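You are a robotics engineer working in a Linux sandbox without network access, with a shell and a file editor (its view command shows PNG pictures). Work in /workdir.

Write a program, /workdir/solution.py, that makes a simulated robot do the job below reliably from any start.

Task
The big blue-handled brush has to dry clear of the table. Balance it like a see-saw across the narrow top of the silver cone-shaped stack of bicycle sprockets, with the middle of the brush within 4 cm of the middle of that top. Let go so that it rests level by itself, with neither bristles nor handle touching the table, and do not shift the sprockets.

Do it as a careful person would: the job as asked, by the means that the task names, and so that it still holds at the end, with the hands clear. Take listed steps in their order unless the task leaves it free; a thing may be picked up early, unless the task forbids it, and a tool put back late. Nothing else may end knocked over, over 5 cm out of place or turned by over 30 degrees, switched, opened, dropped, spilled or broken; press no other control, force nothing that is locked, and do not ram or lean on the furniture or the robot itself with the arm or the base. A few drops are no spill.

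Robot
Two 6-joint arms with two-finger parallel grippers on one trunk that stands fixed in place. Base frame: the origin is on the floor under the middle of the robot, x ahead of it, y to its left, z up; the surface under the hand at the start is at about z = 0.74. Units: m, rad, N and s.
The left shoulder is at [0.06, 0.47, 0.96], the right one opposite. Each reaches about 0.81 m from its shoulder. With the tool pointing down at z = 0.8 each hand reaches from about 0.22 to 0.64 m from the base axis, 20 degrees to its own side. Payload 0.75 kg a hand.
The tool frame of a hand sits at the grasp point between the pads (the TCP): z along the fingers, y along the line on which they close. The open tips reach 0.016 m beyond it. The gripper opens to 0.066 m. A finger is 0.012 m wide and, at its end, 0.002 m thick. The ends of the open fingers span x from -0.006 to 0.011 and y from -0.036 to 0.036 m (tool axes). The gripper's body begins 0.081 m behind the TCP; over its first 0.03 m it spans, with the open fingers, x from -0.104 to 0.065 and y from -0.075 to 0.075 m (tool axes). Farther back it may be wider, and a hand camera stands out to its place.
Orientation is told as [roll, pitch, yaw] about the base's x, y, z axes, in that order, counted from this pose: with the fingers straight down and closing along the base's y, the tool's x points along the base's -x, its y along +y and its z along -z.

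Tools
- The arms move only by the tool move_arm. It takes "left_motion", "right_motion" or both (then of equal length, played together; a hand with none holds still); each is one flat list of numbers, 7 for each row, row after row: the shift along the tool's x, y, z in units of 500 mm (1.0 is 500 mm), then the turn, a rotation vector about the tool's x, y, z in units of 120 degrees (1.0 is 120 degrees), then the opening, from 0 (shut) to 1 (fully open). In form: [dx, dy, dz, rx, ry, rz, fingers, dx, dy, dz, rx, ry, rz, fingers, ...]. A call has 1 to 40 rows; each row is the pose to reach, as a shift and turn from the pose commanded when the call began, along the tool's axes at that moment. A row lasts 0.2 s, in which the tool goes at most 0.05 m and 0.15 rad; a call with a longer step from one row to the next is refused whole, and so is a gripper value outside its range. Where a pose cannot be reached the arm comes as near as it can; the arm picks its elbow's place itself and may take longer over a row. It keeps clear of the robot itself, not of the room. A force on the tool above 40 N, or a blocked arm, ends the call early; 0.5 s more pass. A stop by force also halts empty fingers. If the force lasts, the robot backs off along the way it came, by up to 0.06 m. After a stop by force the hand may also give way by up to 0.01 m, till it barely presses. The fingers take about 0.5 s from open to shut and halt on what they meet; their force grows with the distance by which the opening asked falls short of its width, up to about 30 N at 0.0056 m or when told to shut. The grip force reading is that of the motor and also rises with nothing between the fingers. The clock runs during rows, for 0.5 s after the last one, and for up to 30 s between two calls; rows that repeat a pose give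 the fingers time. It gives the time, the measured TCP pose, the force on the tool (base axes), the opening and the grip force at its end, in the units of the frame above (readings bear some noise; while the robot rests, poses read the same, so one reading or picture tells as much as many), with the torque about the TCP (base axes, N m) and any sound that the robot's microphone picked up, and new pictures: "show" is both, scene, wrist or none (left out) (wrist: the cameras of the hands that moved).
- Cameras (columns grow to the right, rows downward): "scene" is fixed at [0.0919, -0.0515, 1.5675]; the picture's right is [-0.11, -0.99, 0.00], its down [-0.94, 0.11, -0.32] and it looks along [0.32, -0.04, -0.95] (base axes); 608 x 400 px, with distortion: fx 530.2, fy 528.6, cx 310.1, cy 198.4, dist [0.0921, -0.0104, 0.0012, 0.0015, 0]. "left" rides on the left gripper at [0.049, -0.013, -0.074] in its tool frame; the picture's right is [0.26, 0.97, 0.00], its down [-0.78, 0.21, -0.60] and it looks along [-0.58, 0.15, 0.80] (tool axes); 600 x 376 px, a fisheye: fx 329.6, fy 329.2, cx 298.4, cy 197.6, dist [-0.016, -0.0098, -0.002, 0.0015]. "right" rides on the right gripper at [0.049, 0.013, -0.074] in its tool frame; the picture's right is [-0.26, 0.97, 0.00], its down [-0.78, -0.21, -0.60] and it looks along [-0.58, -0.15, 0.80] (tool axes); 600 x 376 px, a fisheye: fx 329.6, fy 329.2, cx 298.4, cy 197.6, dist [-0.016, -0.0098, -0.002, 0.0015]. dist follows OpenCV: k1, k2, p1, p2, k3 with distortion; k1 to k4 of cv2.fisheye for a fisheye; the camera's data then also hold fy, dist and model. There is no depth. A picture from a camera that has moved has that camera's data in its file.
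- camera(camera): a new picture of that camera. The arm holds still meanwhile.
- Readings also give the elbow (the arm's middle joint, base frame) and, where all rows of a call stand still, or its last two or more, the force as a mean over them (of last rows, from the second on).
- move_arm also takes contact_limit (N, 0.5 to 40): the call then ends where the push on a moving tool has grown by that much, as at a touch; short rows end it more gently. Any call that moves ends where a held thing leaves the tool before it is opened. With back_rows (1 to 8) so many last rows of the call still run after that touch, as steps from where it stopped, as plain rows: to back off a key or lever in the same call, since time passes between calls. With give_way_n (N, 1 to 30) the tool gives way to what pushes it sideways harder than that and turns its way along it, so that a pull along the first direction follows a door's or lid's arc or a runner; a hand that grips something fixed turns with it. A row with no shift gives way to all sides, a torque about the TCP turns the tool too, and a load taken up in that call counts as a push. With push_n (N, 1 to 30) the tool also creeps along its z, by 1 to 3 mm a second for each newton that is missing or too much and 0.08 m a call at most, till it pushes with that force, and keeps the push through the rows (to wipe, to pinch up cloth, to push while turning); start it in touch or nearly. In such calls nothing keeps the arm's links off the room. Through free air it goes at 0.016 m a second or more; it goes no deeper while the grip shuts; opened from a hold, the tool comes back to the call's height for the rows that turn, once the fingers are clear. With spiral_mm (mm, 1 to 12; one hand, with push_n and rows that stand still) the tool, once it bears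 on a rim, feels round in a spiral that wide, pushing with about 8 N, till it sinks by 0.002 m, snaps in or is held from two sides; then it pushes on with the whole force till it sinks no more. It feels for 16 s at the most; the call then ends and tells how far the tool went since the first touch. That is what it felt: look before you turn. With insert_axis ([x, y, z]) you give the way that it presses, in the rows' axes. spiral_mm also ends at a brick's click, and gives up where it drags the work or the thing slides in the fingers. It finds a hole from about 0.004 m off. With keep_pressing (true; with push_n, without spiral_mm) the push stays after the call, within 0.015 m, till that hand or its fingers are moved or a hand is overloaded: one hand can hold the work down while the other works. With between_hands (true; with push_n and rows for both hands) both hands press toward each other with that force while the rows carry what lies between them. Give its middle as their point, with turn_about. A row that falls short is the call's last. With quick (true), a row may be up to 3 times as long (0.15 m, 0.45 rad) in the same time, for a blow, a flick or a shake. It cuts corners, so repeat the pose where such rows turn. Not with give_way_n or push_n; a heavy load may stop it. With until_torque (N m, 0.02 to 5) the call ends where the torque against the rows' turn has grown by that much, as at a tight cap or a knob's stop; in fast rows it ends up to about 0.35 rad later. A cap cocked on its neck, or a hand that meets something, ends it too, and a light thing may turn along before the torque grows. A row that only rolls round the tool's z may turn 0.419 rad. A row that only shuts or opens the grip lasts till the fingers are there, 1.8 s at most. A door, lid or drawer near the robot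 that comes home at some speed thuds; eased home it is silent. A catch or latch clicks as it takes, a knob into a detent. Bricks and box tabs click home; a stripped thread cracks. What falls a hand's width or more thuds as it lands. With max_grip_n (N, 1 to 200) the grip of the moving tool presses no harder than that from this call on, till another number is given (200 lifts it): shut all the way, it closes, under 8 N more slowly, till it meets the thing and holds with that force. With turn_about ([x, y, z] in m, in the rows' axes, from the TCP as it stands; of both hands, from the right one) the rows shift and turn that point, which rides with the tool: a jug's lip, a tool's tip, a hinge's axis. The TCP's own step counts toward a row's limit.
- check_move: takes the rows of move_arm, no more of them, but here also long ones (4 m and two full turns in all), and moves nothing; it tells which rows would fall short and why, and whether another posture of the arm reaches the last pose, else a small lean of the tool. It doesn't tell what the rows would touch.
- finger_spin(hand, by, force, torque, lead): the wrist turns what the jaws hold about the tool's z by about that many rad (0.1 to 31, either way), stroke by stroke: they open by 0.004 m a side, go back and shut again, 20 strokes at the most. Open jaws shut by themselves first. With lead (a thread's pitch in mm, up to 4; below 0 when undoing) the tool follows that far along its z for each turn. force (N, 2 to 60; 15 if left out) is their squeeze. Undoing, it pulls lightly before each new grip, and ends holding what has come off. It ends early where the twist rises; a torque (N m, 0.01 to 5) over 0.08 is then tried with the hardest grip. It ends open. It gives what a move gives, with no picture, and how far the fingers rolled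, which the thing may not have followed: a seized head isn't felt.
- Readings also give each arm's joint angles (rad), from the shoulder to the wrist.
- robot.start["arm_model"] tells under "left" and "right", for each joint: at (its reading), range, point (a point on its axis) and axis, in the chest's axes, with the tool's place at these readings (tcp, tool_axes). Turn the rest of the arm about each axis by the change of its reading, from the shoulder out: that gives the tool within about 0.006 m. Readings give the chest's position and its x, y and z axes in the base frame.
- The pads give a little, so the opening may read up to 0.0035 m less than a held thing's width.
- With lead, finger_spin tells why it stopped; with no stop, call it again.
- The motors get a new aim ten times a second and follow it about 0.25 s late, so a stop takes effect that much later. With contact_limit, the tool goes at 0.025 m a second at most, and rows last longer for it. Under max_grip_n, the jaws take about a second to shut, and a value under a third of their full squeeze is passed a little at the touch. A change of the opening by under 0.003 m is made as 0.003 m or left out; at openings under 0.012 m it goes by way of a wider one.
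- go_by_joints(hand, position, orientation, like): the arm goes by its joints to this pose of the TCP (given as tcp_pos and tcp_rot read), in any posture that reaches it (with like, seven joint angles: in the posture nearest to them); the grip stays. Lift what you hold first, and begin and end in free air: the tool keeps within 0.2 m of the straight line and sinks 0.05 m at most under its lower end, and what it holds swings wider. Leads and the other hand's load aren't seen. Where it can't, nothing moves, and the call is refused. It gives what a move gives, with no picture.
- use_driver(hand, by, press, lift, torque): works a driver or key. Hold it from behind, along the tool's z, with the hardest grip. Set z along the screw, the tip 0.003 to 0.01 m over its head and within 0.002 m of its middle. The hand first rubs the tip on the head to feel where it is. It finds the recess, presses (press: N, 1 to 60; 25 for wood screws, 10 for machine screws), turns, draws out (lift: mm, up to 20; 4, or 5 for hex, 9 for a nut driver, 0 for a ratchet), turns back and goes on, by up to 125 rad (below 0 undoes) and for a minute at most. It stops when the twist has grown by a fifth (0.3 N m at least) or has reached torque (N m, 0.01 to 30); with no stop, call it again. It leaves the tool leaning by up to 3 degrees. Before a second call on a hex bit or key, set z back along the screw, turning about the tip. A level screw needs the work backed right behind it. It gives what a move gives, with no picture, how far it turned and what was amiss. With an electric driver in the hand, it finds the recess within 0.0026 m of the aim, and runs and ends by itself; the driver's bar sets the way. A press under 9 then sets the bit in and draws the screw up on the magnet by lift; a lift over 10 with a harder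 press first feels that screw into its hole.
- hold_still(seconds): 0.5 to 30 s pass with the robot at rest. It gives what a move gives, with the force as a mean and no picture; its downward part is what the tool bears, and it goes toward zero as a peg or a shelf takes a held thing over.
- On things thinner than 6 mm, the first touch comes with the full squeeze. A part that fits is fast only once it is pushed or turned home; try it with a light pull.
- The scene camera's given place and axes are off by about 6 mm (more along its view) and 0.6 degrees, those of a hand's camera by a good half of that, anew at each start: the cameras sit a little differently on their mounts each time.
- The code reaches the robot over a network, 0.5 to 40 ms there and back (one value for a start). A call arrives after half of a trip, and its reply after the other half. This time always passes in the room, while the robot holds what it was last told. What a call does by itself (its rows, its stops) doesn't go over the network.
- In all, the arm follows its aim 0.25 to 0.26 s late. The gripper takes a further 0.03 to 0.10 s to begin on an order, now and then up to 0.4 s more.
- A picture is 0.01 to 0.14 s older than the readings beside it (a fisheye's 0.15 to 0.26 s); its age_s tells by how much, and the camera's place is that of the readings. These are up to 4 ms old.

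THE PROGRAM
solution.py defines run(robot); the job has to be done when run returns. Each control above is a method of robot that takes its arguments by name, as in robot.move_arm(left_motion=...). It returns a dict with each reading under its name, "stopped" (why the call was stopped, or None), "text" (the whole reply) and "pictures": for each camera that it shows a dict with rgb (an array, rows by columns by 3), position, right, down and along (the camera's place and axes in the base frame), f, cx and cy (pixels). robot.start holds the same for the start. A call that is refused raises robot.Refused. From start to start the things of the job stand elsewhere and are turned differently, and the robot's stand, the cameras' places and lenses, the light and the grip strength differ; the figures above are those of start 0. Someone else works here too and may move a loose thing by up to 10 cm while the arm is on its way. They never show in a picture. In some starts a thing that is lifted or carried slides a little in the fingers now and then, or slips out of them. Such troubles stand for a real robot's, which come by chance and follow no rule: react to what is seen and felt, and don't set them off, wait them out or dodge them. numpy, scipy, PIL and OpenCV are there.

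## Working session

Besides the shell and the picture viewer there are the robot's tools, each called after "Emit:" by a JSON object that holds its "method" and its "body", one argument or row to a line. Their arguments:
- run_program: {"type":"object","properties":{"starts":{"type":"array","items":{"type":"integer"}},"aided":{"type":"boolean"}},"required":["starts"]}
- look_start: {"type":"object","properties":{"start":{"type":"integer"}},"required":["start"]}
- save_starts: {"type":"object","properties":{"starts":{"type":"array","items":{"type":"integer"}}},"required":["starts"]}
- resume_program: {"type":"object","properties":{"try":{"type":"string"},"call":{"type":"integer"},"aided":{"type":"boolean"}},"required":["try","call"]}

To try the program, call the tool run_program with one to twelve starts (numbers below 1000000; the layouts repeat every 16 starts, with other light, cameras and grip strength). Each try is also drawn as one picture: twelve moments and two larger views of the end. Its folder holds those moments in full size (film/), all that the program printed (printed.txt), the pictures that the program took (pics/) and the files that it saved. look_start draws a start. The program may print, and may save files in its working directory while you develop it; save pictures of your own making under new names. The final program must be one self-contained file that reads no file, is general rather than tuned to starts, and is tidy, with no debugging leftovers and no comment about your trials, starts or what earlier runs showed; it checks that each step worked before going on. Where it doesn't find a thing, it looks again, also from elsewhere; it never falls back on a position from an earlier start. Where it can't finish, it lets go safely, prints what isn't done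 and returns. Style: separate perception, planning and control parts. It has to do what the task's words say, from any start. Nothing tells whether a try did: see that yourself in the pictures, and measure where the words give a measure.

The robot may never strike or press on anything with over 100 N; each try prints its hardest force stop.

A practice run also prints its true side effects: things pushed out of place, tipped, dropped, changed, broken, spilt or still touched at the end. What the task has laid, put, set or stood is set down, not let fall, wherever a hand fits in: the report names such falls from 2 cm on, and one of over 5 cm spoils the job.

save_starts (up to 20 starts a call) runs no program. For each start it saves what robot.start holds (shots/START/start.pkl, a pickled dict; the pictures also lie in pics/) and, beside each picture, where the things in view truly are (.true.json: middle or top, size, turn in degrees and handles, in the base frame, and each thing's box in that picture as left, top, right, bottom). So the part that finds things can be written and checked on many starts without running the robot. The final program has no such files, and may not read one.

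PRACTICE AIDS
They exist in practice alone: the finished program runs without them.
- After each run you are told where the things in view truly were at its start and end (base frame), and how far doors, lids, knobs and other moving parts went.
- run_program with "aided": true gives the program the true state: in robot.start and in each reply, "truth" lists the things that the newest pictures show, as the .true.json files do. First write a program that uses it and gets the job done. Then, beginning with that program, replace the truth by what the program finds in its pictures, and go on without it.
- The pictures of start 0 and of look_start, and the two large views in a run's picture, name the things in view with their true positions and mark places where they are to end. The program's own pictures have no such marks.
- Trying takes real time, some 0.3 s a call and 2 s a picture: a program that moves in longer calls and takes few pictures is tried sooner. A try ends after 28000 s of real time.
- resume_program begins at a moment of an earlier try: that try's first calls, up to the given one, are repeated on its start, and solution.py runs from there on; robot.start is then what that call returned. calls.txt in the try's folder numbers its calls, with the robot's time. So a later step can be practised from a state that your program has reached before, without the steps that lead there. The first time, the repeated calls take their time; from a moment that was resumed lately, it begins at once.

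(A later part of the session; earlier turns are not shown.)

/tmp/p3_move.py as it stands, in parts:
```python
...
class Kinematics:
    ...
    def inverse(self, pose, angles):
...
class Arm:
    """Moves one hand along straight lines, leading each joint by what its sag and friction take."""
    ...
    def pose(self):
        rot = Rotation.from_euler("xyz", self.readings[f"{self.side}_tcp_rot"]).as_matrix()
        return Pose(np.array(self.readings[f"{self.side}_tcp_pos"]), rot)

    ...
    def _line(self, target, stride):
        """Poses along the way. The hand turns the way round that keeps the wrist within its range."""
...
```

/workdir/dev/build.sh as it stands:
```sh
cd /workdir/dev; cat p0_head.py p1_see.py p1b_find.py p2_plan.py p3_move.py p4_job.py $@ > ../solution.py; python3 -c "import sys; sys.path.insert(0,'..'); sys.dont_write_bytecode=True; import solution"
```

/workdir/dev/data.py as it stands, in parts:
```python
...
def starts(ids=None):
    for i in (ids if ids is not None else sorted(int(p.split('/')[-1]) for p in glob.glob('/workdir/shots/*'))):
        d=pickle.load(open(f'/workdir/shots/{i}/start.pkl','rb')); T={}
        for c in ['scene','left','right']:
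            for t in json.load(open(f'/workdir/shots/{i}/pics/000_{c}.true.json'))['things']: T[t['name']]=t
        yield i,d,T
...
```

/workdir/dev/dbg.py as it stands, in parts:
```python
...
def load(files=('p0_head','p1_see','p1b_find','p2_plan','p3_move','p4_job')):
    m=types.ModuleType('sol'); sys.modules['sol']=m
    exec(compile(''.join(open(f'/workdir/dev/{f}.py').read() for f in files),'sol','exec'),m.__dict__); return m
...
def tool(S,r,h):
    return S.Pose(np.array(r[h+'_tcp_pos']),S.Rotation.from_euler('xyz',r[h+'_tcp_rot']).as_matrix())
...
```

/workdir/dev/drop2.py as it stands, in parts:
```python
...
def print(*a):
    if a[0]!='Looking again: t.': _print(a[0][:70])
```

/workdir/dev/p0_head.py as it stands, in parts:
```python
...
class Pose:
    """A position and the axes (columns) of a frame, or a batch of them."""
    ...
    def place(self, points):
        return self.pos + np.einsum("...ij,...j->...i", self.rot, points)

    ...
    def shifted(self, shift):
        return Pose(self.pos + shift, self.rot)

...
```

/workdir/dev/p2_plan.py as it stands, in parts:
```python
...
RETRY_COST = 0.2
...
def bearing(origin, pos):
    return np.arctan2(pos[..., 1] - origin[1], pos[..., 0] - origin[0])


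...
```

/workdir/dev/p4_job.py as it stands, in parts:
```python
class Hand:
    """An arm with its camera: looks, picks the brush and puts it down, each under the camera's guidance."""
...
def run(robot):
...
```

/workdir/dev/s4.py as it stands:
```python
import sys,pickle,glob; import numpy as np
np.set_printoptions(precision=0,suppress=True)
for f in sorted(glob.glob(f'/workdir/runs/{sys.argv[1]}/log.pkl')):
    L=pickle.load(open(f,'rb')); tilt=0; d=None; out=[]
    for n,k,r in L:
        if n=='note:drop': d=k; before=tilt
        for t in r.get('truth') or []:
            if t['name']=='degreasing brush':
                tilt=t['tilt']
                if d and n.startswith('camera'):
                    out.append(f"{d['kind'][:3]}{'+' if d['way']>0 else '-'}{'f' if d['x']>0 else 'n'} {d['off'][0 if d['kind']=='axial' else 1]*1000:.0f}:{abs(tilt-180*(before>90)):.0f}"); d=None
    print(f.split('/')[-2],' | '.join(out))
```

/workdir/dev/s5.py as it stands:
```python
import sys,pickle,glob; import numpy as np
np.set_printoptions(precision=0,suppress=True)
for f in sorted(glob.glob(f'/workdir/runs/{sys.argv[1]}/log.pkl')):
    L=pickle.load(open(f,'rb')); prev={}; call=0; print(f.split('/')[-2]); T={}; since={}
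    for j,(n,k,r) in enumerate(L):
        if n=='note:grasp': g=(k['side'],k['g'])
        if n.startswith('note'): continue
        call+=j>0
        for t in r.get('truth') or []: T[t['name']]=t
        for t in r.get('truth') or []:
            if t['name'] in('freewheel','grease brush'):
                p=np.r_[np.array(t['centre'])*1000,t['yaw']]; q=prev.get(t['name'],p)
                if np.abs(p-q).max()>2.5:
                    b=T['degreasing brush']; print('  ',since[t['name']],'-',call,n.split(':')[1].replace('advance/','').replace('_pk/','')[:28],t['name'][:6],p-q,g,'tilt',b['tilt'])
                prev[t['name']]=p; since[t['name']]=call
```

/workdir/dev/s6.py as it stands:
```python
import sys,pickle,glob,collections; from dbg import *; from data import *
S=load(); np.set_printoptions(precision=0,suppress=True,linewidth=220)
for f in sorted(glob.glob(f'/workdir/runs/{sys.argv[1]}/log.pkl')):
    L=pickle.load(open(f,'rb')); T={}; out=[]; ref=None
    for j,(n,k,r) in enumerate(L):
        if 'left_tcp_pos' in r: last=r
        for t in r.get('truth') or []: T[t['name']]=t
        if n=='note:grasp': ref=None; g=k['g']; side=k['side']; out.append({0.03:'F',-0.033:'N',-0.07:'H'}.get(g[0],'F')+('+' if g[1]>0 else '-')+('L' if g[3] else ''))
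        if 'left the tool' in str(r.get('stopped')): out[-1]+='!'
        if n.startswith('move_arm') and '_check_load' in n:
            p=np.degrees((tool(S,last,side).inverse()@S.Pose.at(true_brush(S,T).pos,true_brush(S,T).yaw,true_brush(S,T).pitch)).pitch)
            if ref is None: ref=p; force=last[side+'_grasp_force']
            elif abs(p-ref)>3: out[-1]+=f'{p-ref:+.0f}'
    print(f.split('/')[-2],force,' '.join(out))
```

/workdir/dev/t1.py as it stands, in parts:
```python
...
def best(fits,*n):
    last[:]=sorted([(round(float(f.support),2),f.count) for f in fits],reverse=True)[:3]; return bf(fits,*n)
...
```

```bash
cd /workdir/dev; python3 s4.py '022*'; python3 s5.py '022*'; python3 s6.py '022*'; grep -h "stopped" ../runs/022_start208/printed.txt | head -3; python3 rep.py 1 022_start208 | grep STOP | cut -c1-220;  python3 rep.py 1 022_start213 | grep STOP | cut -c1-220
```

```text
022_start201 axi+f -141:12 | axi-f 680:18 | axi+f 603:17 | axi+f 302:15 | axi+f 91:11 | axi+f -263:12 | axi+f 280:16 | axi+f 808:3
022_start204 axi+f 484:17 | axi+f 646:2 | axi+f 96:11 | axi+f -170:13 | axi+f 291:14 | axi+f 470:15 | axi+f 352:15 | axi+f 746:3
022_start206 axi+f 520:18 | axi+f -263:12 | axi+f -224:12 | axi+f 440:17 | axi+f 29:13 | axi+f 733:0 | axi+f 34:14 | axi-f -26:14
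022_start208 axi+f -98:12 | axi+f 72:11 | axi+f -62:12 | axi+f 133:13 | axi+f 135:13 | axi+n -268:15 | axi+f 203:14 | axi-f 461:16
022_start211 axi+f 845:3
022_start213 axi+f -14:14 | axi+f -91:10 | axi+f 250:13 | axi+f -277:12 | axi+f 344:14 | axi+f 723:16 | axi+f 674:18 | axi+f 540:18
022_start201
022_start204
022_start206
   234 - 235 _bal/grip grease [-1.  1.  0.  7.] ('left', (0.027, 1, 0.0, 0.0)) tilt 0
022_start208
022_start211
022_start213
022_start201 24.8 F+ F+-7 F- F+ F+ N+ F+ F+ F+ F+ F+ F+ F- F+ N+ F-
022_start204 31.0 F+ F+ F+ F+ F+ F+ F+ F+ F+ F+ F+
022_start206 29.2 F+ F+ F+ F+ F+ F+ F+ F+ F+ F+ F+ F- F-
022_start208 33.0 F+! F+ F+ F+ F++6 F+ F+! F+ F+! N+! N+ F+ F- F- F-! F- F-! F-
022_start211 21.4 F+ F+ F+
022_start213 30.7 F+ F- F+ F+ F+ F+ F+ F+ F+ F+ F+! F+ F++7+9 F+! F+! F++6+6
Looking again: the right arm stopped (stopped in row 5 (right hand): t
Looking again: the right arm stopped (stopped in row 5 (right hand): t
Looking again: the right arm stopped (stopped in row 5 (right hand): t
18 STOP move_arm:advance/_pk/pick/travel/_mv/move stopped in row 5 (right hand): the held thing left the tool; the commanded pose is now the measured one
178 STOP move_arm:advance/_pk/pick/travel/_mv/move stopped in row 5 (right hand): the held thing left the tool; the commanded pose is now the measured one
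228 STOP move_arm:advance/_pk/pick/travel/_mv/move stopped in row 5 (right hand): the held thing left the tool; the commanded pose is now the measured one
246 STOP move_arm:advance/_pk/pick/travel/_mv/move stopped in row 6 (right hand): the held thing left the tool; the commanded pose is now the measured one
372 STOP move_arm:advance/_pk/pick/travel/_mv/move stopped in row 6 (right hand): the held thing left the tool; the commanded pose is now the measured one
421 STOP move_arm:advance/_pk/pick/travel/_mv/move stopped in row 6 (right hand): the held thing left the tool; the commanded pose is now the measured one
258 STOP move_arm:advance/_pk/pick/travel/_mv/move stopped in row 5 (left hand): the held thing left the tool; the commanded pose is now the measured one
330 STOP move_arm:advance/_pk/pick/travel/_mv/move stopped in row 5 (left hand): the held thing left the tool; the commanded pose is now the measured one
352 STOP move_arm:advance/_pk/pick/travel/_mv/move stopped in row 6 (left hand): the held thing left the tool; the commanded pose is now the measured one
```

```bash
cd /workdir/dev; for r in ../runs/02[12]_*; do python3 rep.py 1 $(basename $r) | grep "balance/_check_load *stack" | awk -v r=$(basename $r) '{printf "%s %s/%s ", $4,$5,$6} END{print r}'; done
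cat > fake.py <<'EOF'

_balance=Hand.balance; FAKES=[1,2,3]; RETRY_COST=0.0
def _bal(s,yaw,stack):
    if not FAKES: return _balance(s,yaw,stack)
    i=FAKES.pop(); rng=np.random.default_rng(int(PROXY.start['pictures']['scene']['rgb'].sum())+i)
    a=bearing(stack.pos,s.arm.pose.pos)+rng.uniform(-1.8,1.8); d=rng.uniform(0.025,0.09)
    print(f'fake {d:.3f} {np.degrees(a):.0f}')
    return _balance(s,yaw,stack.shifted(d*np.array([np.cos(a),np.sin(a),0])))
Hand.balance=_bal
EOF
bash build.sh proxy.py fake.py
```

```text
ok 0.90/18 ok 1.00/17 021_start120
ok 1.00/13 ok 0.96/22 021_start121
ok 0.87/13 ok 1.00/15 021_start122
ok 1.00/26 ok 0.97/29 021_start123
ok 0.85/22 ok 1.00/28 021_start124
ok 0.95/18 ok 1.00/18 021_start125
ok 1.00/17 ok 1.00/17 021_start126
ok 1.00/14 ok 0.89/25 021_start127
022_start201
022_start204
022_start206
022_start208
022_start211
022_start213
```

Emit:
{"method": "run_program", "body": {
  "starts": [217,220,223],
  "aided": true
}}

```text
start 217: the program ran to its end; ended at 224 s after 155 calls; force stops 0; side effects: none; picture: runs/023_start217/film.png
truly, at the start (base frame, m): degreasing brush middle [0.347, -0.133, 0.748], turned 42.0 degrees; freewheel middle [0.42, 0.022, 0.757], turned -7.0 degrees; plus key middle [0.566, -0.104, 0.785], slid to -0.0 (shut 0.0, open 0.002); power key middle [0.553, -0.106, 0.771], slid to -0.0 (shut 0.0, open 0.002); minus key middle [0.54, -0.108, 0.757], slid to -0.0 (shut 0.0, open 0.002); handlebar display middle [0.583, -0.131, 0.767], turned -90.0 degrees; zip slider middle [0.608, -0.237, 0.765], slid to 0.0 (shut 0.0, open 0.197); freewheel sprockets middle [0.42, 0.022, 0.752], turned to 0.0 degrees (shut 0.0, open 360.0); grease brush middle [0.38, 0.27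, 0.746], turned -10.0 degrees; display lead middle [0.573, -0.011, 0.752]; throttle grip middle [0.654, -0.019, 0.76], turned to -0.0 degrees (shut 0.0, open 65.0); case lid middle [0.718, -0.312, 0.78], turned to -0.0 degrees (shut 0.0, open 170.0); zip case middle [0.718, -0.312, 0.754], turned -78.0 degrees; hose clamp middle [0.719, -0.096, 0.75], turned -90.0 degrees; hose clamp middle [0.749, -0.161, 0.75], turned -90.0 degrees; torque arm middle [0.728, -0.085, 0.742], turned -90.0 degrees
truly, at the end (base frame, m): degreasing brush middle [0.42, 0.03, 0.781], turned -89.0 degrees; freewheel middle [0.42, 0.022, 0.757], turned -7.0 degrees; grease brush middle [0.38, 0.27, 0.746], turned -10.0 degrees; display plug middle [0.575, 0.346, 0.744], turned 180.0 degrees; zip slider middle [0.608, -0.237, 0.765], slid to 0.0 (shut 0.0, open 0.197); handlebar display middle [0.583, -0.131, 0.767], turned -90.0 degrees; case lid middle [0.718, -0.312, 0.78], turned to -0.0 degrees (shut 0.0, open 170.0)
truly, parts that move: plus key slides from 0 (shut) to 2 (open) mm: -0 at the start, -0 to -0 on the way, -0 at the end; power key slides from 0 (shut) to 2 (open) mm: -0 at the start, -0 to -0 on the way, -0 at the end; minus key slides from 0 (shut) to 2 (open) mm: -0 at the start, -0 to -0 on the way, -0 at the end; zip slider slides from 0 (shut) to 197 (open) mm: 0 at the start, 0 to 0 on the way, 0 at the end; freewheel sprockets turns from 0 (shut) to 360 (open) degrees: 0 at the start, 0 to 1.3 on the way, 1.3 at the end; throttle grip turns from 0 (shut) to 65 (open) degrees: -0 at the start, -0 to -0 on the way, -0 at the end; case lid turns from 0 (shut) to 170 (open) degrees: -0 at the start, -0 to -0 on the way, -0 at the end; left clamp screw turns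 from 0 (shut) to 360 (open) degrees: 0 at the start, 0 to 0 on the way, 0 at the end
fake 0.071 -183
Looking again: the brush does not line up with the stack.
fake 0.032 -53
Looking again: the brush does not line up with the stack.
fake 0.080 -33
Looking again: the brush does not line up with the stack.
Done: the brush rests level on the sprocket stack.

start 220: the program ran to its end; ended at 157 s after 118 calls; force stops 0; side effects: none; picture: runs/023_start220/film.png
truly, at the start (base frame, m): degreasing brush middle [0.31, -0.143, 0.748], turned 33.0 degrees; freewheel middle [0.32, 0.064, 0.757], turned 35.0 degrees; freewheel sprockets middle [0.32, 0.064, 0.752], turned to -0.0 degrees (shut 0.0, open 360.0); grease brush middle [0.38, 0.32, 0.746], turned -10.0 degrees; display lead middle [0.573, 0.039, 0.752]; plus key middle [0.566, -0.054, 0.785], slid to -0.0 (shut 0.0, open 0.002); power key middle [0.553, -0.056, 0.771], slid to -0.0 (shut 0.0, open 0.002); minus key middle [0.54, -0.058, 0.757], slid to -0.0 (shut 0.0, open 0.002); throttle grip middle [0.654, 0.031, 0.76], turned to -0.0 degrees (shut 0.0, open 65.0); handlebar display middle [0.583, -0.081, 0.767], turned -90.0 degrees; zip slider middle [0.608, -0.187, 0.765], slid to 0.0 (shut 0.0, open 0.197); display plug middle [0.575, 0.396, 0.744], turned 180.0 degrees; twist throttle middle [0.73, 0.035, 0.761], turned -78.0 degrees; throttle lead middle [0.714, 0.252, 0.744]; hose clamp middle [0.719, -0.046, 0.75], turned -90.0 degrees; torque arm middle [0.728, -0.035, 0.742], turned -90.0 degrees
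truly, at the end (base frame, m): degreasing brush middle [0.319, 0.068, 0.782], turned -76.0 degrees; freewheel middle [0.32, 0.064, 0.757], turned 35.0 degrees; grease brush middle [0.38, 0.32, 0.746], turned -10.0 degrees; display plug middle [0.575, 0.396, 0.744], turned 180.0 degrees; cut-off brake middle [0.618, -0.708, 0.756], turned -90.0 degrees; freewheel sprockets middle [0.32, 0.064, 0.752], turned to 0.0 degrees (shut 0.0, open 360.0)
truly, parts that move: freewheel sprockets turns from 0 (shut) to 360 (open) degrees: -0 at the start, -0 to -0 on the way, 0 at the end; plus key slides from 0 (shut) to 2 (open) mm: -0 at the start, -0 to -0 on the way, -0 at the end; power key slides from 0 (shut) to 2 (open) mm: -0 at the start, -0 to -0 on the way, -0 at the end; minus key slides from 0 (shut) to 2 (open) mm: -0 at the start, -0 to -0 on the way, -0 at the end; throttle grip turns from 0 (shut) to 65 (open) degrees: -0 at the start, -0 to -0 on the way, -0 at the end; zip slider slides from 0 (shut) to 197 (open) mm: 0 at the start, 0 to 0 on the way, 0 at the end; case lid turns from 0 (shut) to 170 (open) degrees: -0 at the start, -0 to -0 on the way, -0 at the end; right clamp band turns from 0 (shut) to 15 (open) degrees: 0 at the start, 0 to 0 on the way, 0 at the end
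Looking again: the brush has moved.
fake 0.072 -37
Looking again: the brush does not line up with the stack.
fake 0.026 -8
Done: the brush rests level on the sprocket stack.

start 223: the program ran to its end; ended at 215 s after 150 calls; force stops 0; side effects: none; picture: runs/023_start223/film.png
truly, at the start (base frame, m): degreasing brush middle [0.357, -0.259, 0.748], turned 147.0 degrees; freewheel middle [0.383, -0.029, 0.757], turned -169.0 degrees; freewheel sprockets middle [0.383, -0.029, 0.752], turned to 0.0 degrees (shut 0.0, open 360.0); zip slider middle [0.608, -0.237, 0.765], slid to 0.0 (shut 0.0, open 0.197); plus key middle [0.566, -0.104, 0.785], slid to -0.0 (shut 0.0, open 0.002); power key middle [0.553, -0.106, 0.771], slid to -0.0 (shut 0.0, open 0.002); minus key middle [0.54, -0.107, 0.757], slid to -0.0 (shut 0.0, open 0.002); handlebar display middle [0.583, -0.131, 0.767], turned -90.0 degrees; display lead middle [0.573, -0.011, 0.752]; grease brush middle [0.38, 0.27, 0.746], turned -10.0 degrees; case lid middle [0.718, -0.312, 0.78], turned to -0.0 degrees (shut 0.0, open 170.0)
truly, at the end (base frame, m): degreasing brush middle [0.383, -0.036, 0.782], turned 79.0 degrees; freewheel middle [0.383, -0.029, 0.757], turned -169.0 degrees; grease brush middle [0.38, 0.27, 0.746], turned -10.0 degrees; display plug middle [0.575, 0.346, 0.744], turned 180.0 degrees; zip slider middle [0.608, -0.237, 0.765], slid to 0.0 (shut 0.0, open 0.197); handlebar display middle [0.583, -0.131, 0.767], turned -90.0 degrees; case lid middle [0.718, -0.312, 0.78], turned to -0.0 degrees (shut 0.0, open 170.0); minus key middle [0.54, -0.107, 0.757], slid to -0.0 (shut 0.0, open 0.002)
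truly, parts that move: freewheel sprockets turns from 0 (shut) to 360 (open) degrees: 0 at the start, -0.1 to 0 on the way, -0.1 at the end; zip slider slides from 0 (shut) to 197 (open) mm: 0 at the start, 0 to 0 on the way, 0 at the end; plus key slides from 0 (shut) to 2 (open) mm: -0 at the start, -0 to -0 on the way, -0 at the end; power key slides from 0 (shut) to 2 (open) mm: -0 at the start, -0 to -0 on the way, -0 at the end; minus key slides from 0 (shut) to 2 (open) mm: -0 at the start, -0 to -0 on the way, -0 at the end; case lid turns from 0 (shut) to 170 (open) degrees: -0 at the start, -0 to -0 on the way, -0 at the end; throttle grip turns from 0 (shut) to 65 (open) degrees: -0 at the start, -0 to -0 on the way, -0 at the end; left clamp screw turns from 0 (shut) to 360 (open) degrees: 0 at the start, 0 to 0 on the way, 0 at the end
fake 0.026 -120
Looking again: the brush does not line up with the stack.
Looking again: the right arm stopped (stopped in row 10 (right hand): the held thing left the tool; the commanded pose is now the measured one).
fake 0.056 -158
Looking again: the brush does not line up with the stack.
fake 0.046 -172
Looking again: the brush does not line up with the stack.
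Done: the brush rests level on the sprocket stack.
```

```bash
cd /workdir/dev; for r in ../runs/022_*; do python3 rep.py 1 $(basename $r) | grep "_bal/balance.* stack" | awk -v r=$(basename $r) '{printf "%s %s/%s ", $4,$5,$6} END{print r}'; done; for r in ../runs/023_*; do python3 rep.py 1 $(basename $r) | grep "_bal/balance.* stack" | cut -c1-150; echo; done; python3 s5.py '023*'; python3 rep.py 2 023_start217 | sed -n '25,62p' | cut -c1-170
```

```text
ok 1.00/17 ok 0.83/15 022_start201
022_start204
ok 0.85/11 ok 0.65/11 022_start206
ok 0.94/15 ok 0.74/14 022_start208
022_start211
ok 1.00/25 ok 1.00/30 022_start213
 25 _bal/balance/_check_lo stack NO 0.00   0 rel [  9.6   4.5 -28.4] z 0.782 true [ 14.4  75.5 -26.7]
 28 _bal/balance/_check_lo stack NO 0.00   0 rel [  4.9   1.  -13.3] z 0.781 true [ 11.2  77.6 -10.5]
 31 _bal/balance/_check_lo stack NO 0.00   0 rel [  7.9  -0.7 -15.6] z 0.781 true [ 14.1  75.5 -12.7]
 33 _bal/balance/_check_lo stack NO 0.00   0 rel [  5.4   0.7 -13.8] z 0.781 true [ 11.9  75.6 -12.8]
 65 _bal/balance/_check_lo stack NO 0.10   3 rel [  8.7  -5.  -28.6] z 0.781 true [-19.4 -13.7 -24.1]
 67 _bal/balance/_check_lo stack NO 0.18   6 rel [  7.5  -8.3 -12.8] z 0.782 true [-20.8 -13.6  -8.7]
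 69 _bal/balance/_check_lo stack NO 0.06   2 rel [  7.4  -7.8 -14. ] z 0.782 true [-19.9 -15.7  -9.8]
 71 _bal/balance/_check_lo stack NO 0.06   2 rel [  8.1  -7.6 -14.8] z 0.782 true [-19.9 -14.7  -9.8]
104 _bal/balance/_check_lo stack NO 0.07   2 rel [  4.4  -6.1 -26.5] z 0.781 true [-38.6 -62.  -19. ]
106 _bal/balance/_check_lo stack NO 0.10   3 rel [  8.  -11.3 -15.9] z 0.780 true [-36.4 -64.   -8.3]
108 _bal/balance/_check_lo stack NO 0.06   2 rel [  3.   -7.5 -14.7] z 0.780 true [-39.5 -62.   -6.5]
110 _bal/balance/_check_lo stack NO 0.07   2 rel [  7.   -9.2 -14.9] z 0.780 true [-38.6 -59.3  -7.6]
142 _bal/balance/_check_lo stack ok 0.93  14 rel [  8.8   1.  -27.6] z 0.782 true [  6.6   3.9 -24.5]
145 _bal/balance/_check_lo stack ok 1.00  24 rel [  4.9   0.8 -11.3] z 0.784 true [  4.3   2.9 -10.4]

 61 _bal/balance/_check_lo stack NO 0.00   0 rel [  7.7  -2.  -28.7] z 0.780 true [-49.8 -43.4 -25.5]
 63 _bal/balance/_check_lo stack NO 0.00   0 rel [  5.7   0.1 -13.5] z 0.780 true [-50.7 -40.4 -10.6]
 66 _bal/balance/_check_lo stack NO 0.00   0 rel [  6.   -0.5 -16.6] z 0.780 true [-49.9 -42.2 -14.2]
 69 _bal/balance/_check_lo stack NO 0.04   1 rel [  6.9  -0.3 -13.5] z 0.780 true [-48.6 -40.5 -10.5]
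103 _bal/balance/_check_lo stack NO 0.50  16 rel [  2.  -16.5 -21. ] z 0.785 true [ -4.  -20.9 -25.9]
107 _bal/balance/_check_lo stack ok 0.89  31 rel [ -0.6 -17.3  -9.9] z 0.782 true [ -6.2 -19.2 -11.8]
109 _bal/balance/_check_lo stack ok 1.00  30 rel [  6.   -2.9 -14.8] z 0.782 true [  3.1  -2.9 -17.1]

 21 _bal/balance/_check_lo stack NO 0.21   6 rel [  1.1  -2.1 -18.8] z 0.775 true [ 28.2  -5.9 -25.3]
 23 _bal/balance/_check_lo stack NO 0.09   3 rel [  4.8   0.6 -15.3] z 0.774 true [ 33.1  -7.8 -13. ]
 25 _bal/balance/_check_lo stack NO 0.16   5 rel [  4.2  -2.1 -13.6] z 0.775 true [ 32.5  -7.8 -13.5]
 27 _bal/balance/_check_lo stack NO 0.18   6 rel [  5.   -4.9 -15.5] z 0.775 true [ 33.5  -9.6 -17.1]
 56 _bal/balance/_check_lo stack NO 0.31   5 rel [  1.1  -2.8 -27.3] z 0.774 true [ 35.3 -43.7 -29.3]
 58 _bal/balance/_check_lo stack NO 0.24   5 rel [  4.2  -1.9 -16.4] z 0.774 true [ 39.2 -43.6 -16.9]
 61 _bal/balance/_check_lo stack NO 0.19   4 rel [  5.6   0.3 -13.6] z 0.774 true [ 40.8 -41.3 -14.9]
 65 _bal/balance/_check_lo stack NO 0.30   6 rel [  2.8  -0.3 -15.8] z 0.774 true [ 38.8 -41.7 -16.8]
 98 _bal/balance/_check_lo stack NO 0.00   0 rel [  2.2  -3.4 -29.5] z 0.774 true [ 19.3 -40.7 -30.3]
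100 _bal/balance/_check_lo stack NO 0.10   3 rel [  3.3  -4.7 -11.9] z 0.775 true [ 23.2 -39.9 -14.1]
103 _bal/balance/_check_lo stack NO 0.07   2 rel [  3.2  -4.2 -14. ] z 0.775 true [ 23.1 -39.9 -16.1]
106 _bal/balance/_check_lo stack NO 0.14   4 rel [  3.7  -6.4 -15.7] z 0.775 true [ 22.7 -42.3 -17.1]
139 _bal/balance/_check_lo stack ok 0.94  16 rel [  4.5  -1.1 -27.4] z 0.775 true [  4.2   1.3 -28.5]
141 _bal/balance/_check_lo stack ok 0.85  22 rel [  6.3   0.8 -14.1] z 0.775 true [  6.8   2.5 -14.5]

023_start217
023_start220
023_start223
 20 _pk/pick/_check_load   brush ok 0.97  91 p -1 r 4 hand@[27.1 -0.4 -6.2] err [-4.5 -2.8  7.4] true z 0.806 p 0 t 0
21   advance/_bal/balance/travel/_mv/move 35.5 [ 2.3 -0.9  0.3] z 0.824 F [13.8, 14.1, -5.3] w 0.0503
22   advance/_bal/balance/travel/_mv/move 36.2 [1.6 0.  0.1] z 0.8238 F [13.2, 13.8, -6.0] w 0.0503
23   advance/_bal/balance/reach/_mv/move 38.1 [-1.8 -1.9 -1.7] z 0.817 F [-12.4, -18.4, 1.1] w 0.0503
24   advance/_bal/balance/reach/_mv/move 38.8 [-0.3  0.6  0.5] z 0.8192 F [-13.3, -19.0, 0.9] w 0.0503
 25 _bal/balance/_check_lo brush ok 0.99  91 p 0 r 1 hand@[28.8 -0.9 -6.5] err [ 4.  -0.5 10.3] true z 0.8 p 3 t 5
 25 _bal/balance/_check_lo stack NO 0.00   0 rel [  9.6   4.5 -28.4] z 0.782 true [ 14.4  75.5 -26.7]
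26   advance/_bal/balance/reach/_mv/move 40.6 [1.3 1.6 2.9] z 0.8074 F [3.2, 4.4, 4.9] w 0.0503
27   advance/_bal/balance/reach/_mv/move 41.3 [-0.7 -0.9 -0.3] z 0.8042 F [1.8, 3.6, 3.3] w 0.0503
 28 _bal/balance/_check_lo brush ok 0.99  92 p 0 r 0 hand@[29.1 -1.  -6.5] err [ 4.7 -0.1 10.2] true z 0.784 p 3 t 5
 28 _bal/balance/_check_lo stack NO 0.00   0 rel [  4.9   1.  -13.3] z 0.781 true [ 11.2  77.6 -10.5]
29   advance/_bal/balance/reach/_mv/move 42.9 [-1.8 -1.2 -2.8] z 0.8016 F [-10.8, -14.6, 2.9] w 0.0503
30   advance/_bal/balance/reach/_mv/move 43.6 [ 0.   1.  -0.5] z 0.8039 F [-1.7, -1.9, -7.6] w 0.0503
 31 _bal/balance/_check_lo brush ok 0.98  91 p -1 r 1 hand@[29.2 -1.  -6.8] err [ 4.5 -0.3 10.6] true z 0.786 p 3 t 4
 31 _bal/balance/_check_lo stack NO 0.00   0 rel [  7.9  -0.7 -15.6] z 0.781 true [ 14.1  75.5 -12.7]
32   advance/_bal/balance/reach/_mv/move 45.2 [ 0.2 -0.4  0.9] z 0.805 F [-13.6, -17.9, 1.5] w 0.0503
 33 _bal/balance/_check_lo brush ok 0.99  92 p 1 r -1 hand@[28.9 -0.7 -5.9] err [ 4.1 -0.4  8.8] true z 0.786 p 4 t 4
 33 _bal/balance/_check_lo stack NO 0.00   0 rel [  5.4   0.7 -13.8] z 0.781 true [ 11.9  75.6 -12.8]
34   survey/step_aside/grip 47.4 [ 0.6 -0.1  0.9] z 0.805 F [-12.1, -15.8, 1.3] w 0.0503
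35   survey/step_aside/_put_down/travel/_mv/move 48.3 [ 0.8  0.  -0.2] z 0.8205 F [-3.1, -3.3, -8.9] w 0.0503
36   survey/step_aside/_put_down/travel/_mv/move 52.9 [-0.3 10.9  0.1] z 0.8206 F [12.7, 14.7, -6.1] w 0.0503
37   survey/step_aside/_put_down/travel/_mv/move 53.9 [ 0.4  2.  -0.2] z 0.8203 F [16.4, 18.1, -5.4] w 0.0503
38   survey/step_aside/_put_down/reach/_mv/move 55.2 [-1.4 -0.5 -0.5] z 0.7744 F [-2.9, -2.5, 4.4] w 0.0503
39   survey/step_aside/_put_down/_mv/move 56.1 [ 0.  -0.6 -0.3] z 0.7666 F [-13.2, -15.1, 4.4] w 0.0503
40   survey/step_aside/_put_down/_mv/move 57.0 [2.  1.6 2.7] z 0.7646 F [-11.1, -11.8, 5.9] w 0.0503
41   survey/step_aside/_put_down/grip 58.5 [3.2 3.1 2. ] z 0.7639 F [-11.3, -12.2, 4.7] w 0.066
42   survey/step_aside/_put_down/_mv/move 60.1 [-0.5 -0.3  0.4] z 0.7982 F [-2.6, -2.6, -7.2] w 0.066
43   survey/step_aside/travel/_mv/move 61.4 [ 2.  -0.9 -0.1] z 0.8399 F [-3.0, -3.0, -8.5] w 0.066
44   survey/step_aside/travel/_mv/move 64.1 [-0.6 -0.3  2.2] z 0.9322 F [13.5, 0.9, -0.2] w 0.066
 45 survey                 brush ok 0.95 162 p 0 r -0 err [-5.9 -3.4  2. ] true z 0.748 p 0 t 0
 45 survey                 brush ok 0.88 151 p -0 r 0 err [-16.3   0.   32.3] true z 0.748 p 0 t 0
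 45 survey                 stack ok 0.94 107 rel [162.2  54.1  -5.7] z 0.775 true [156.   64.1  26. ]
46   advance/inspect/travel/_mv/move 67.2 [ 1.7 -1.9 -2.3] z 0.8694 F [-10.7, -11.2, -0.7] w 0.066
 47 inspect                brush ok 0.99 163 p -1 r 1 hand@[-53.8  -8.6  96.5] err [-12.8   0.5   8.1] true z 0.748 p 0 t 0
 47 inspect                stack ok 0.97  60 rel [157.7  61.3  24.7] z 0.779 true [156.   64.1  26. ]
48   advance/locate_stack/travel/_mv/move 72.9 [ 0.2  2.4 -0.9] z 0.8462 F [-16.2, -19.5, 0.4] w 0.066
 49 locate_stack           stack ok 0.84  79 rel [162.4  60.9  26.7] z 0.781 true [156.   64.1  26. ]
 GRASP right (0.027, 1, -0.26, 0.0) [ 1.   1.6 -0.1] 64
```

```bash
cd /workdir/dev; cat data.py dbg.py | head -70; ls ../shots | head -30; python3 - <<'EOF'
import json,glob
f=sorted(glob.glob('/workdir/shots/14/pics/*scene*.true.json')+glob.glob('/workdir/shots/14/*scene*.true.json'))
print(f)
d=json.load(open(f[0]))
for t in (d if isinstance(d,list) else d.get('things',d)): print({k:t[k] for k in t if k in('name','centre','size','yaw','top')})
EOF
```

```text
import pickle,json,glob,numpy as np
def starts(ids=None):
    for i in (ids if ids is not None else sorted(int(p.split('/')[-1]) for p in glob.glob('/workdir/shots/*'))):
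        d=pickle.load(open(f'/workdir/shots/{i}/start.pkl','rb')); T={}
        for c in ['scene','left','right']:
            for t in json.load(open(f'/workdir/shots/{i}/pics/000_{c}.true.json'))['things']: T[t['name']]=t
        yield i,d,T
def pictures(run):
    L=pickle.load(open(f'/workdir/runs/{run}/log.pkl','rb')); last=None; T={}
    for j,(n,k,r) in enumerate(L):
        if 'left_tcp_pos' in r: last=r
        for t in r.get('truth') or []: T[t['name']]=t
        for c,p in (r.get('pictures') or {}).items(): yield j,n,c,p,last,dict(T)
def mosaic(ims,n,path,scale=1):
    import cv2
    h=max(i.shape[0] for i in ims);w=max(i.shape[1] for i in ims)
    ims=[cv2.copyMakeBorder(i,0,h-i.shape[0],0,w-i.shape[1],cv2.BORDER_CONSTANT) for i in ims]
    ims+= [np.zeros_like(ims[0])]*(-len(ims)%n)
    m=np.vstack([np.hstack(ims[r:r+n]) for r in range(0,len(ims),n)])
    cv2.imwrite(path,cv2.resize(m,None,fx=scale,fy=scale,interpolation=cv2.INTER_AREA))
import numpy as np, cv2, types, sys
def load(files=('p0_head','p1_see','p1b_find','p2_plan','p3_move','p4_job')):
    m=types.ModuleType('sol'); sys.modules['sol']=m
    exec(compile(''.join(open(f'/workdir/dev/{f}.py').read() for f in files),'sol','exec'),m.__dict__); return m
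def draw(S,im,view,outline,pose,col=(0,255,0)):
    pts,n,k=outline(pose.local(view.camera.pos))
    for u in view.project(pose.place(pts)):
        if np.abs(u).max()<3000: cv2.circle(im,(int(round(u[0]*8)),int(round(u[1]*8))),8,col,-1,cv2.LINE_AA,3)
def tool(S,r,h):
    return S.Pose(np.array(r[h+'_tcp_pos']),S.Rotation.from_euler('xyz',r[h+'_tcp_rot']).as_matrix())
def true_brush(S,T):
    b=T['degreasing brush']; c=np.array(b['centre']); h=np.array(b['handles'][0])
    return S.Pose.at(c,np.radians(b['yaw']),np.arcsin(np.clip((c[2]-h[2])/0.064,-1,1)) if b['tilt']>1 else 0)
def true_stack(S,T):
    f=T['freewheel']; return S.Pose.at([*f['centre'][:2],f['foot_top_z'][1]])
0
1
10
11
12
13
14
15
2
3
4
5
6
7
8
9
['/workdir/shots/14/pics/000_scene.true.json']
{'name': 'degreasing brush', 'centre': [0.381, -0.104, 0.748], 'size': [0.22, 0.051, 0.017], 'yaw': -68.0}
{'name': 'freewheel', 'centre': [0.405, 0.137, 0.758], 'size': [0.049, 0.049, 0.034], 'yaw': 3.0}
{'name': 'freewheel sprockets', 'centre': [0.405, 0.137, 0.753]}
{'name': 'plus key', 'centre': [0.516, -0.104, 0.785]}
{'name': 'power key', 'centre': [0.503, -0.106, 0.771]}
{'name': 'minus key', 'centre': [0.49, -0.107, 0.757]}
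{'name': 'handlebar display', 'centre': [0.533, -0.131, 0.767], 'size': [0.138, 0.106, 0.055], 'yaw': -90.0}
{'name': 'grease brush', 'centre': [0.33, 0.27, 0.746], 'size': [0.165, 0.038, 0.012], 'yaw': -10.0}
{'name': 'display lead', 'centre': [0.523, -0.011, 0.752]}
{'name': 'zip slider', 'centre': [0.558, -0.237, 0.765]}
{'name': 'throttle grip', 'centre': [0.604, -0.019, 0.76]}
{'name': 'display plug', 'centre': [0.525, 0.346, 0.744], 'size': [0.012, 0.008, 0.027], 'yaw': 180.0}
{'name': 'throttle lead', 'centre': [0.664, 0.203, 0.744]}
{'name': 'hose clamp', 'centre': [0.669, -0.096, 0.75], 'size': [0.049, 0.026, 0.012], 'yaw': -90.0}
{'name': 'torque arm', 'centre': [0.678, -0.085, 0.742], 'size': [0.026, 0.084, 0.004], 'yaw': -90.0}
{'name': 'axle plate', 'centre': [0.681, -0.106, 0.742], 'size': [0.027, 0.049, 0.004], 'yaw': -90.0}
```

```bash
cd /workdir/dev; cat > s7.py <<'EOF'
import sys,pickle,glob; from dbg import *; from data import *
S=load(); np.set_printoptions(precision=3,suppress=True,linewidth=220)
TT={i:T for i,d,T in starts()}
for f in sorted(glob.glob(f'/workdir/runs/{sys.argv[1]}/log.pkl')):
    L=pickle.load(open(f,'rb')); run=f.split('/')[-2]; T=TT[int(run.split('start')[1])%16]; load_=None; best=(9,)
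    if 'plus key' not in T: continue
    keys=np.array([T[k+' key']['centre'] for k in('plus','power','minus')])
    for n,k,r in L:
        if 'left_tcp_pos' in r: last=r
        if n=='note:grasp': side=k['side']
        if n=='note:fit_brush' and k['by']=='_check_load' and k['ok']: load_=tool(S,last,side).inverse()@S.Pose(*k['fit'][:2])
        if n=='note:target' and load_ and 0.02<last[side+'_gripper_width']<0.056 and k['side']==side:
            a=S.Arm.__new__(S.Arm); a.side=side; a.readings=last; a.shoulder=np.array([0.06,0.47*(1 if side=='left' else -1),0.96])
            for p in a._line(S.Pose(k['pos'],k['rot']),0.01):
                pts=(p@load_).place(np.array([[x,y,-0.007] for x,w in((-.11,0),(-.08,.015),(.11,.025),(.06,.025)) for y in(-w,w)]))
                d=np.linalg.norm(pts[:,None]-keys,axis=-1); i,j=np.unravel_index(d.argmin(),d.shape)
                if d.min()<best[0]: best=(round(d.min(),3),pts[i]-keys[j],j)
        if n.endswith('_put_down/grip'): load_=None
    print(run,*best)
EOF
python3 s7.py '02[123]*'; python3 s7.py '01[6-9]*' | sort -k2 -n | head -8
```

```text
021_start120 0.169 [-0.163 -0.044 -0.003] 2
021_start121 0.084 [-0.067 -0.008  0.05 ] 2
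021_start122 0.157 [-0.157 -0.016  0.003] 2
021_start123 0.13 [-0.089 -0.096  0.003] 2
021_start124 0.136 [-0.124 -0.055 -0.002] 2
021_start125 0.082 [-0.08   0.015 -0.002] 2
021_start126 0.076 [-0.066 -0.038 -0.002] 2
021_start127 0.106 [-0.091 -0.028  0.046] 2
022_start201 0.078 [-0.064 -0.003  0.045] 2
022_start204 0.134 [-0.121 -0.033  0.047] 2
022_start206 0.076 [-0.066 -0.038 -0.001] 2
022_start208 0.035 [-0.035  0.002 -0.003] 2
022_start211 0.139 [-0.127 -0.032  0.045] 2
022_start213 0.102 [-0.07   0.04   0.062] 2
023_start217 0.046 [-0.03  -0.017  0.031] 2
023_start220 0.117 [-0.091 -0.059  0.044] 2
023_start223 0.149 [-0.138  0.033  0.044] 2
017_start105 0.039 [-0.028  0.02   0.018] 0
018_start112 0.047 [-0.041  0.025 -0.   ] 2
018_start114 0.069 [-0.069  0.008  0.   ] 2
018_start110 0.078 [-0.067 -0.039 -0.002] 2
018_start113 0.085 [-0.085 -0.004 -0.001] 2
017_start101 0.096 [-0.073 -0.046  0.044] 2
018_start116 0.098 [-0.09  -0.039 -0.003] 2
018_start117 0.104 [-0.079 -0.051  0.044] 2
```

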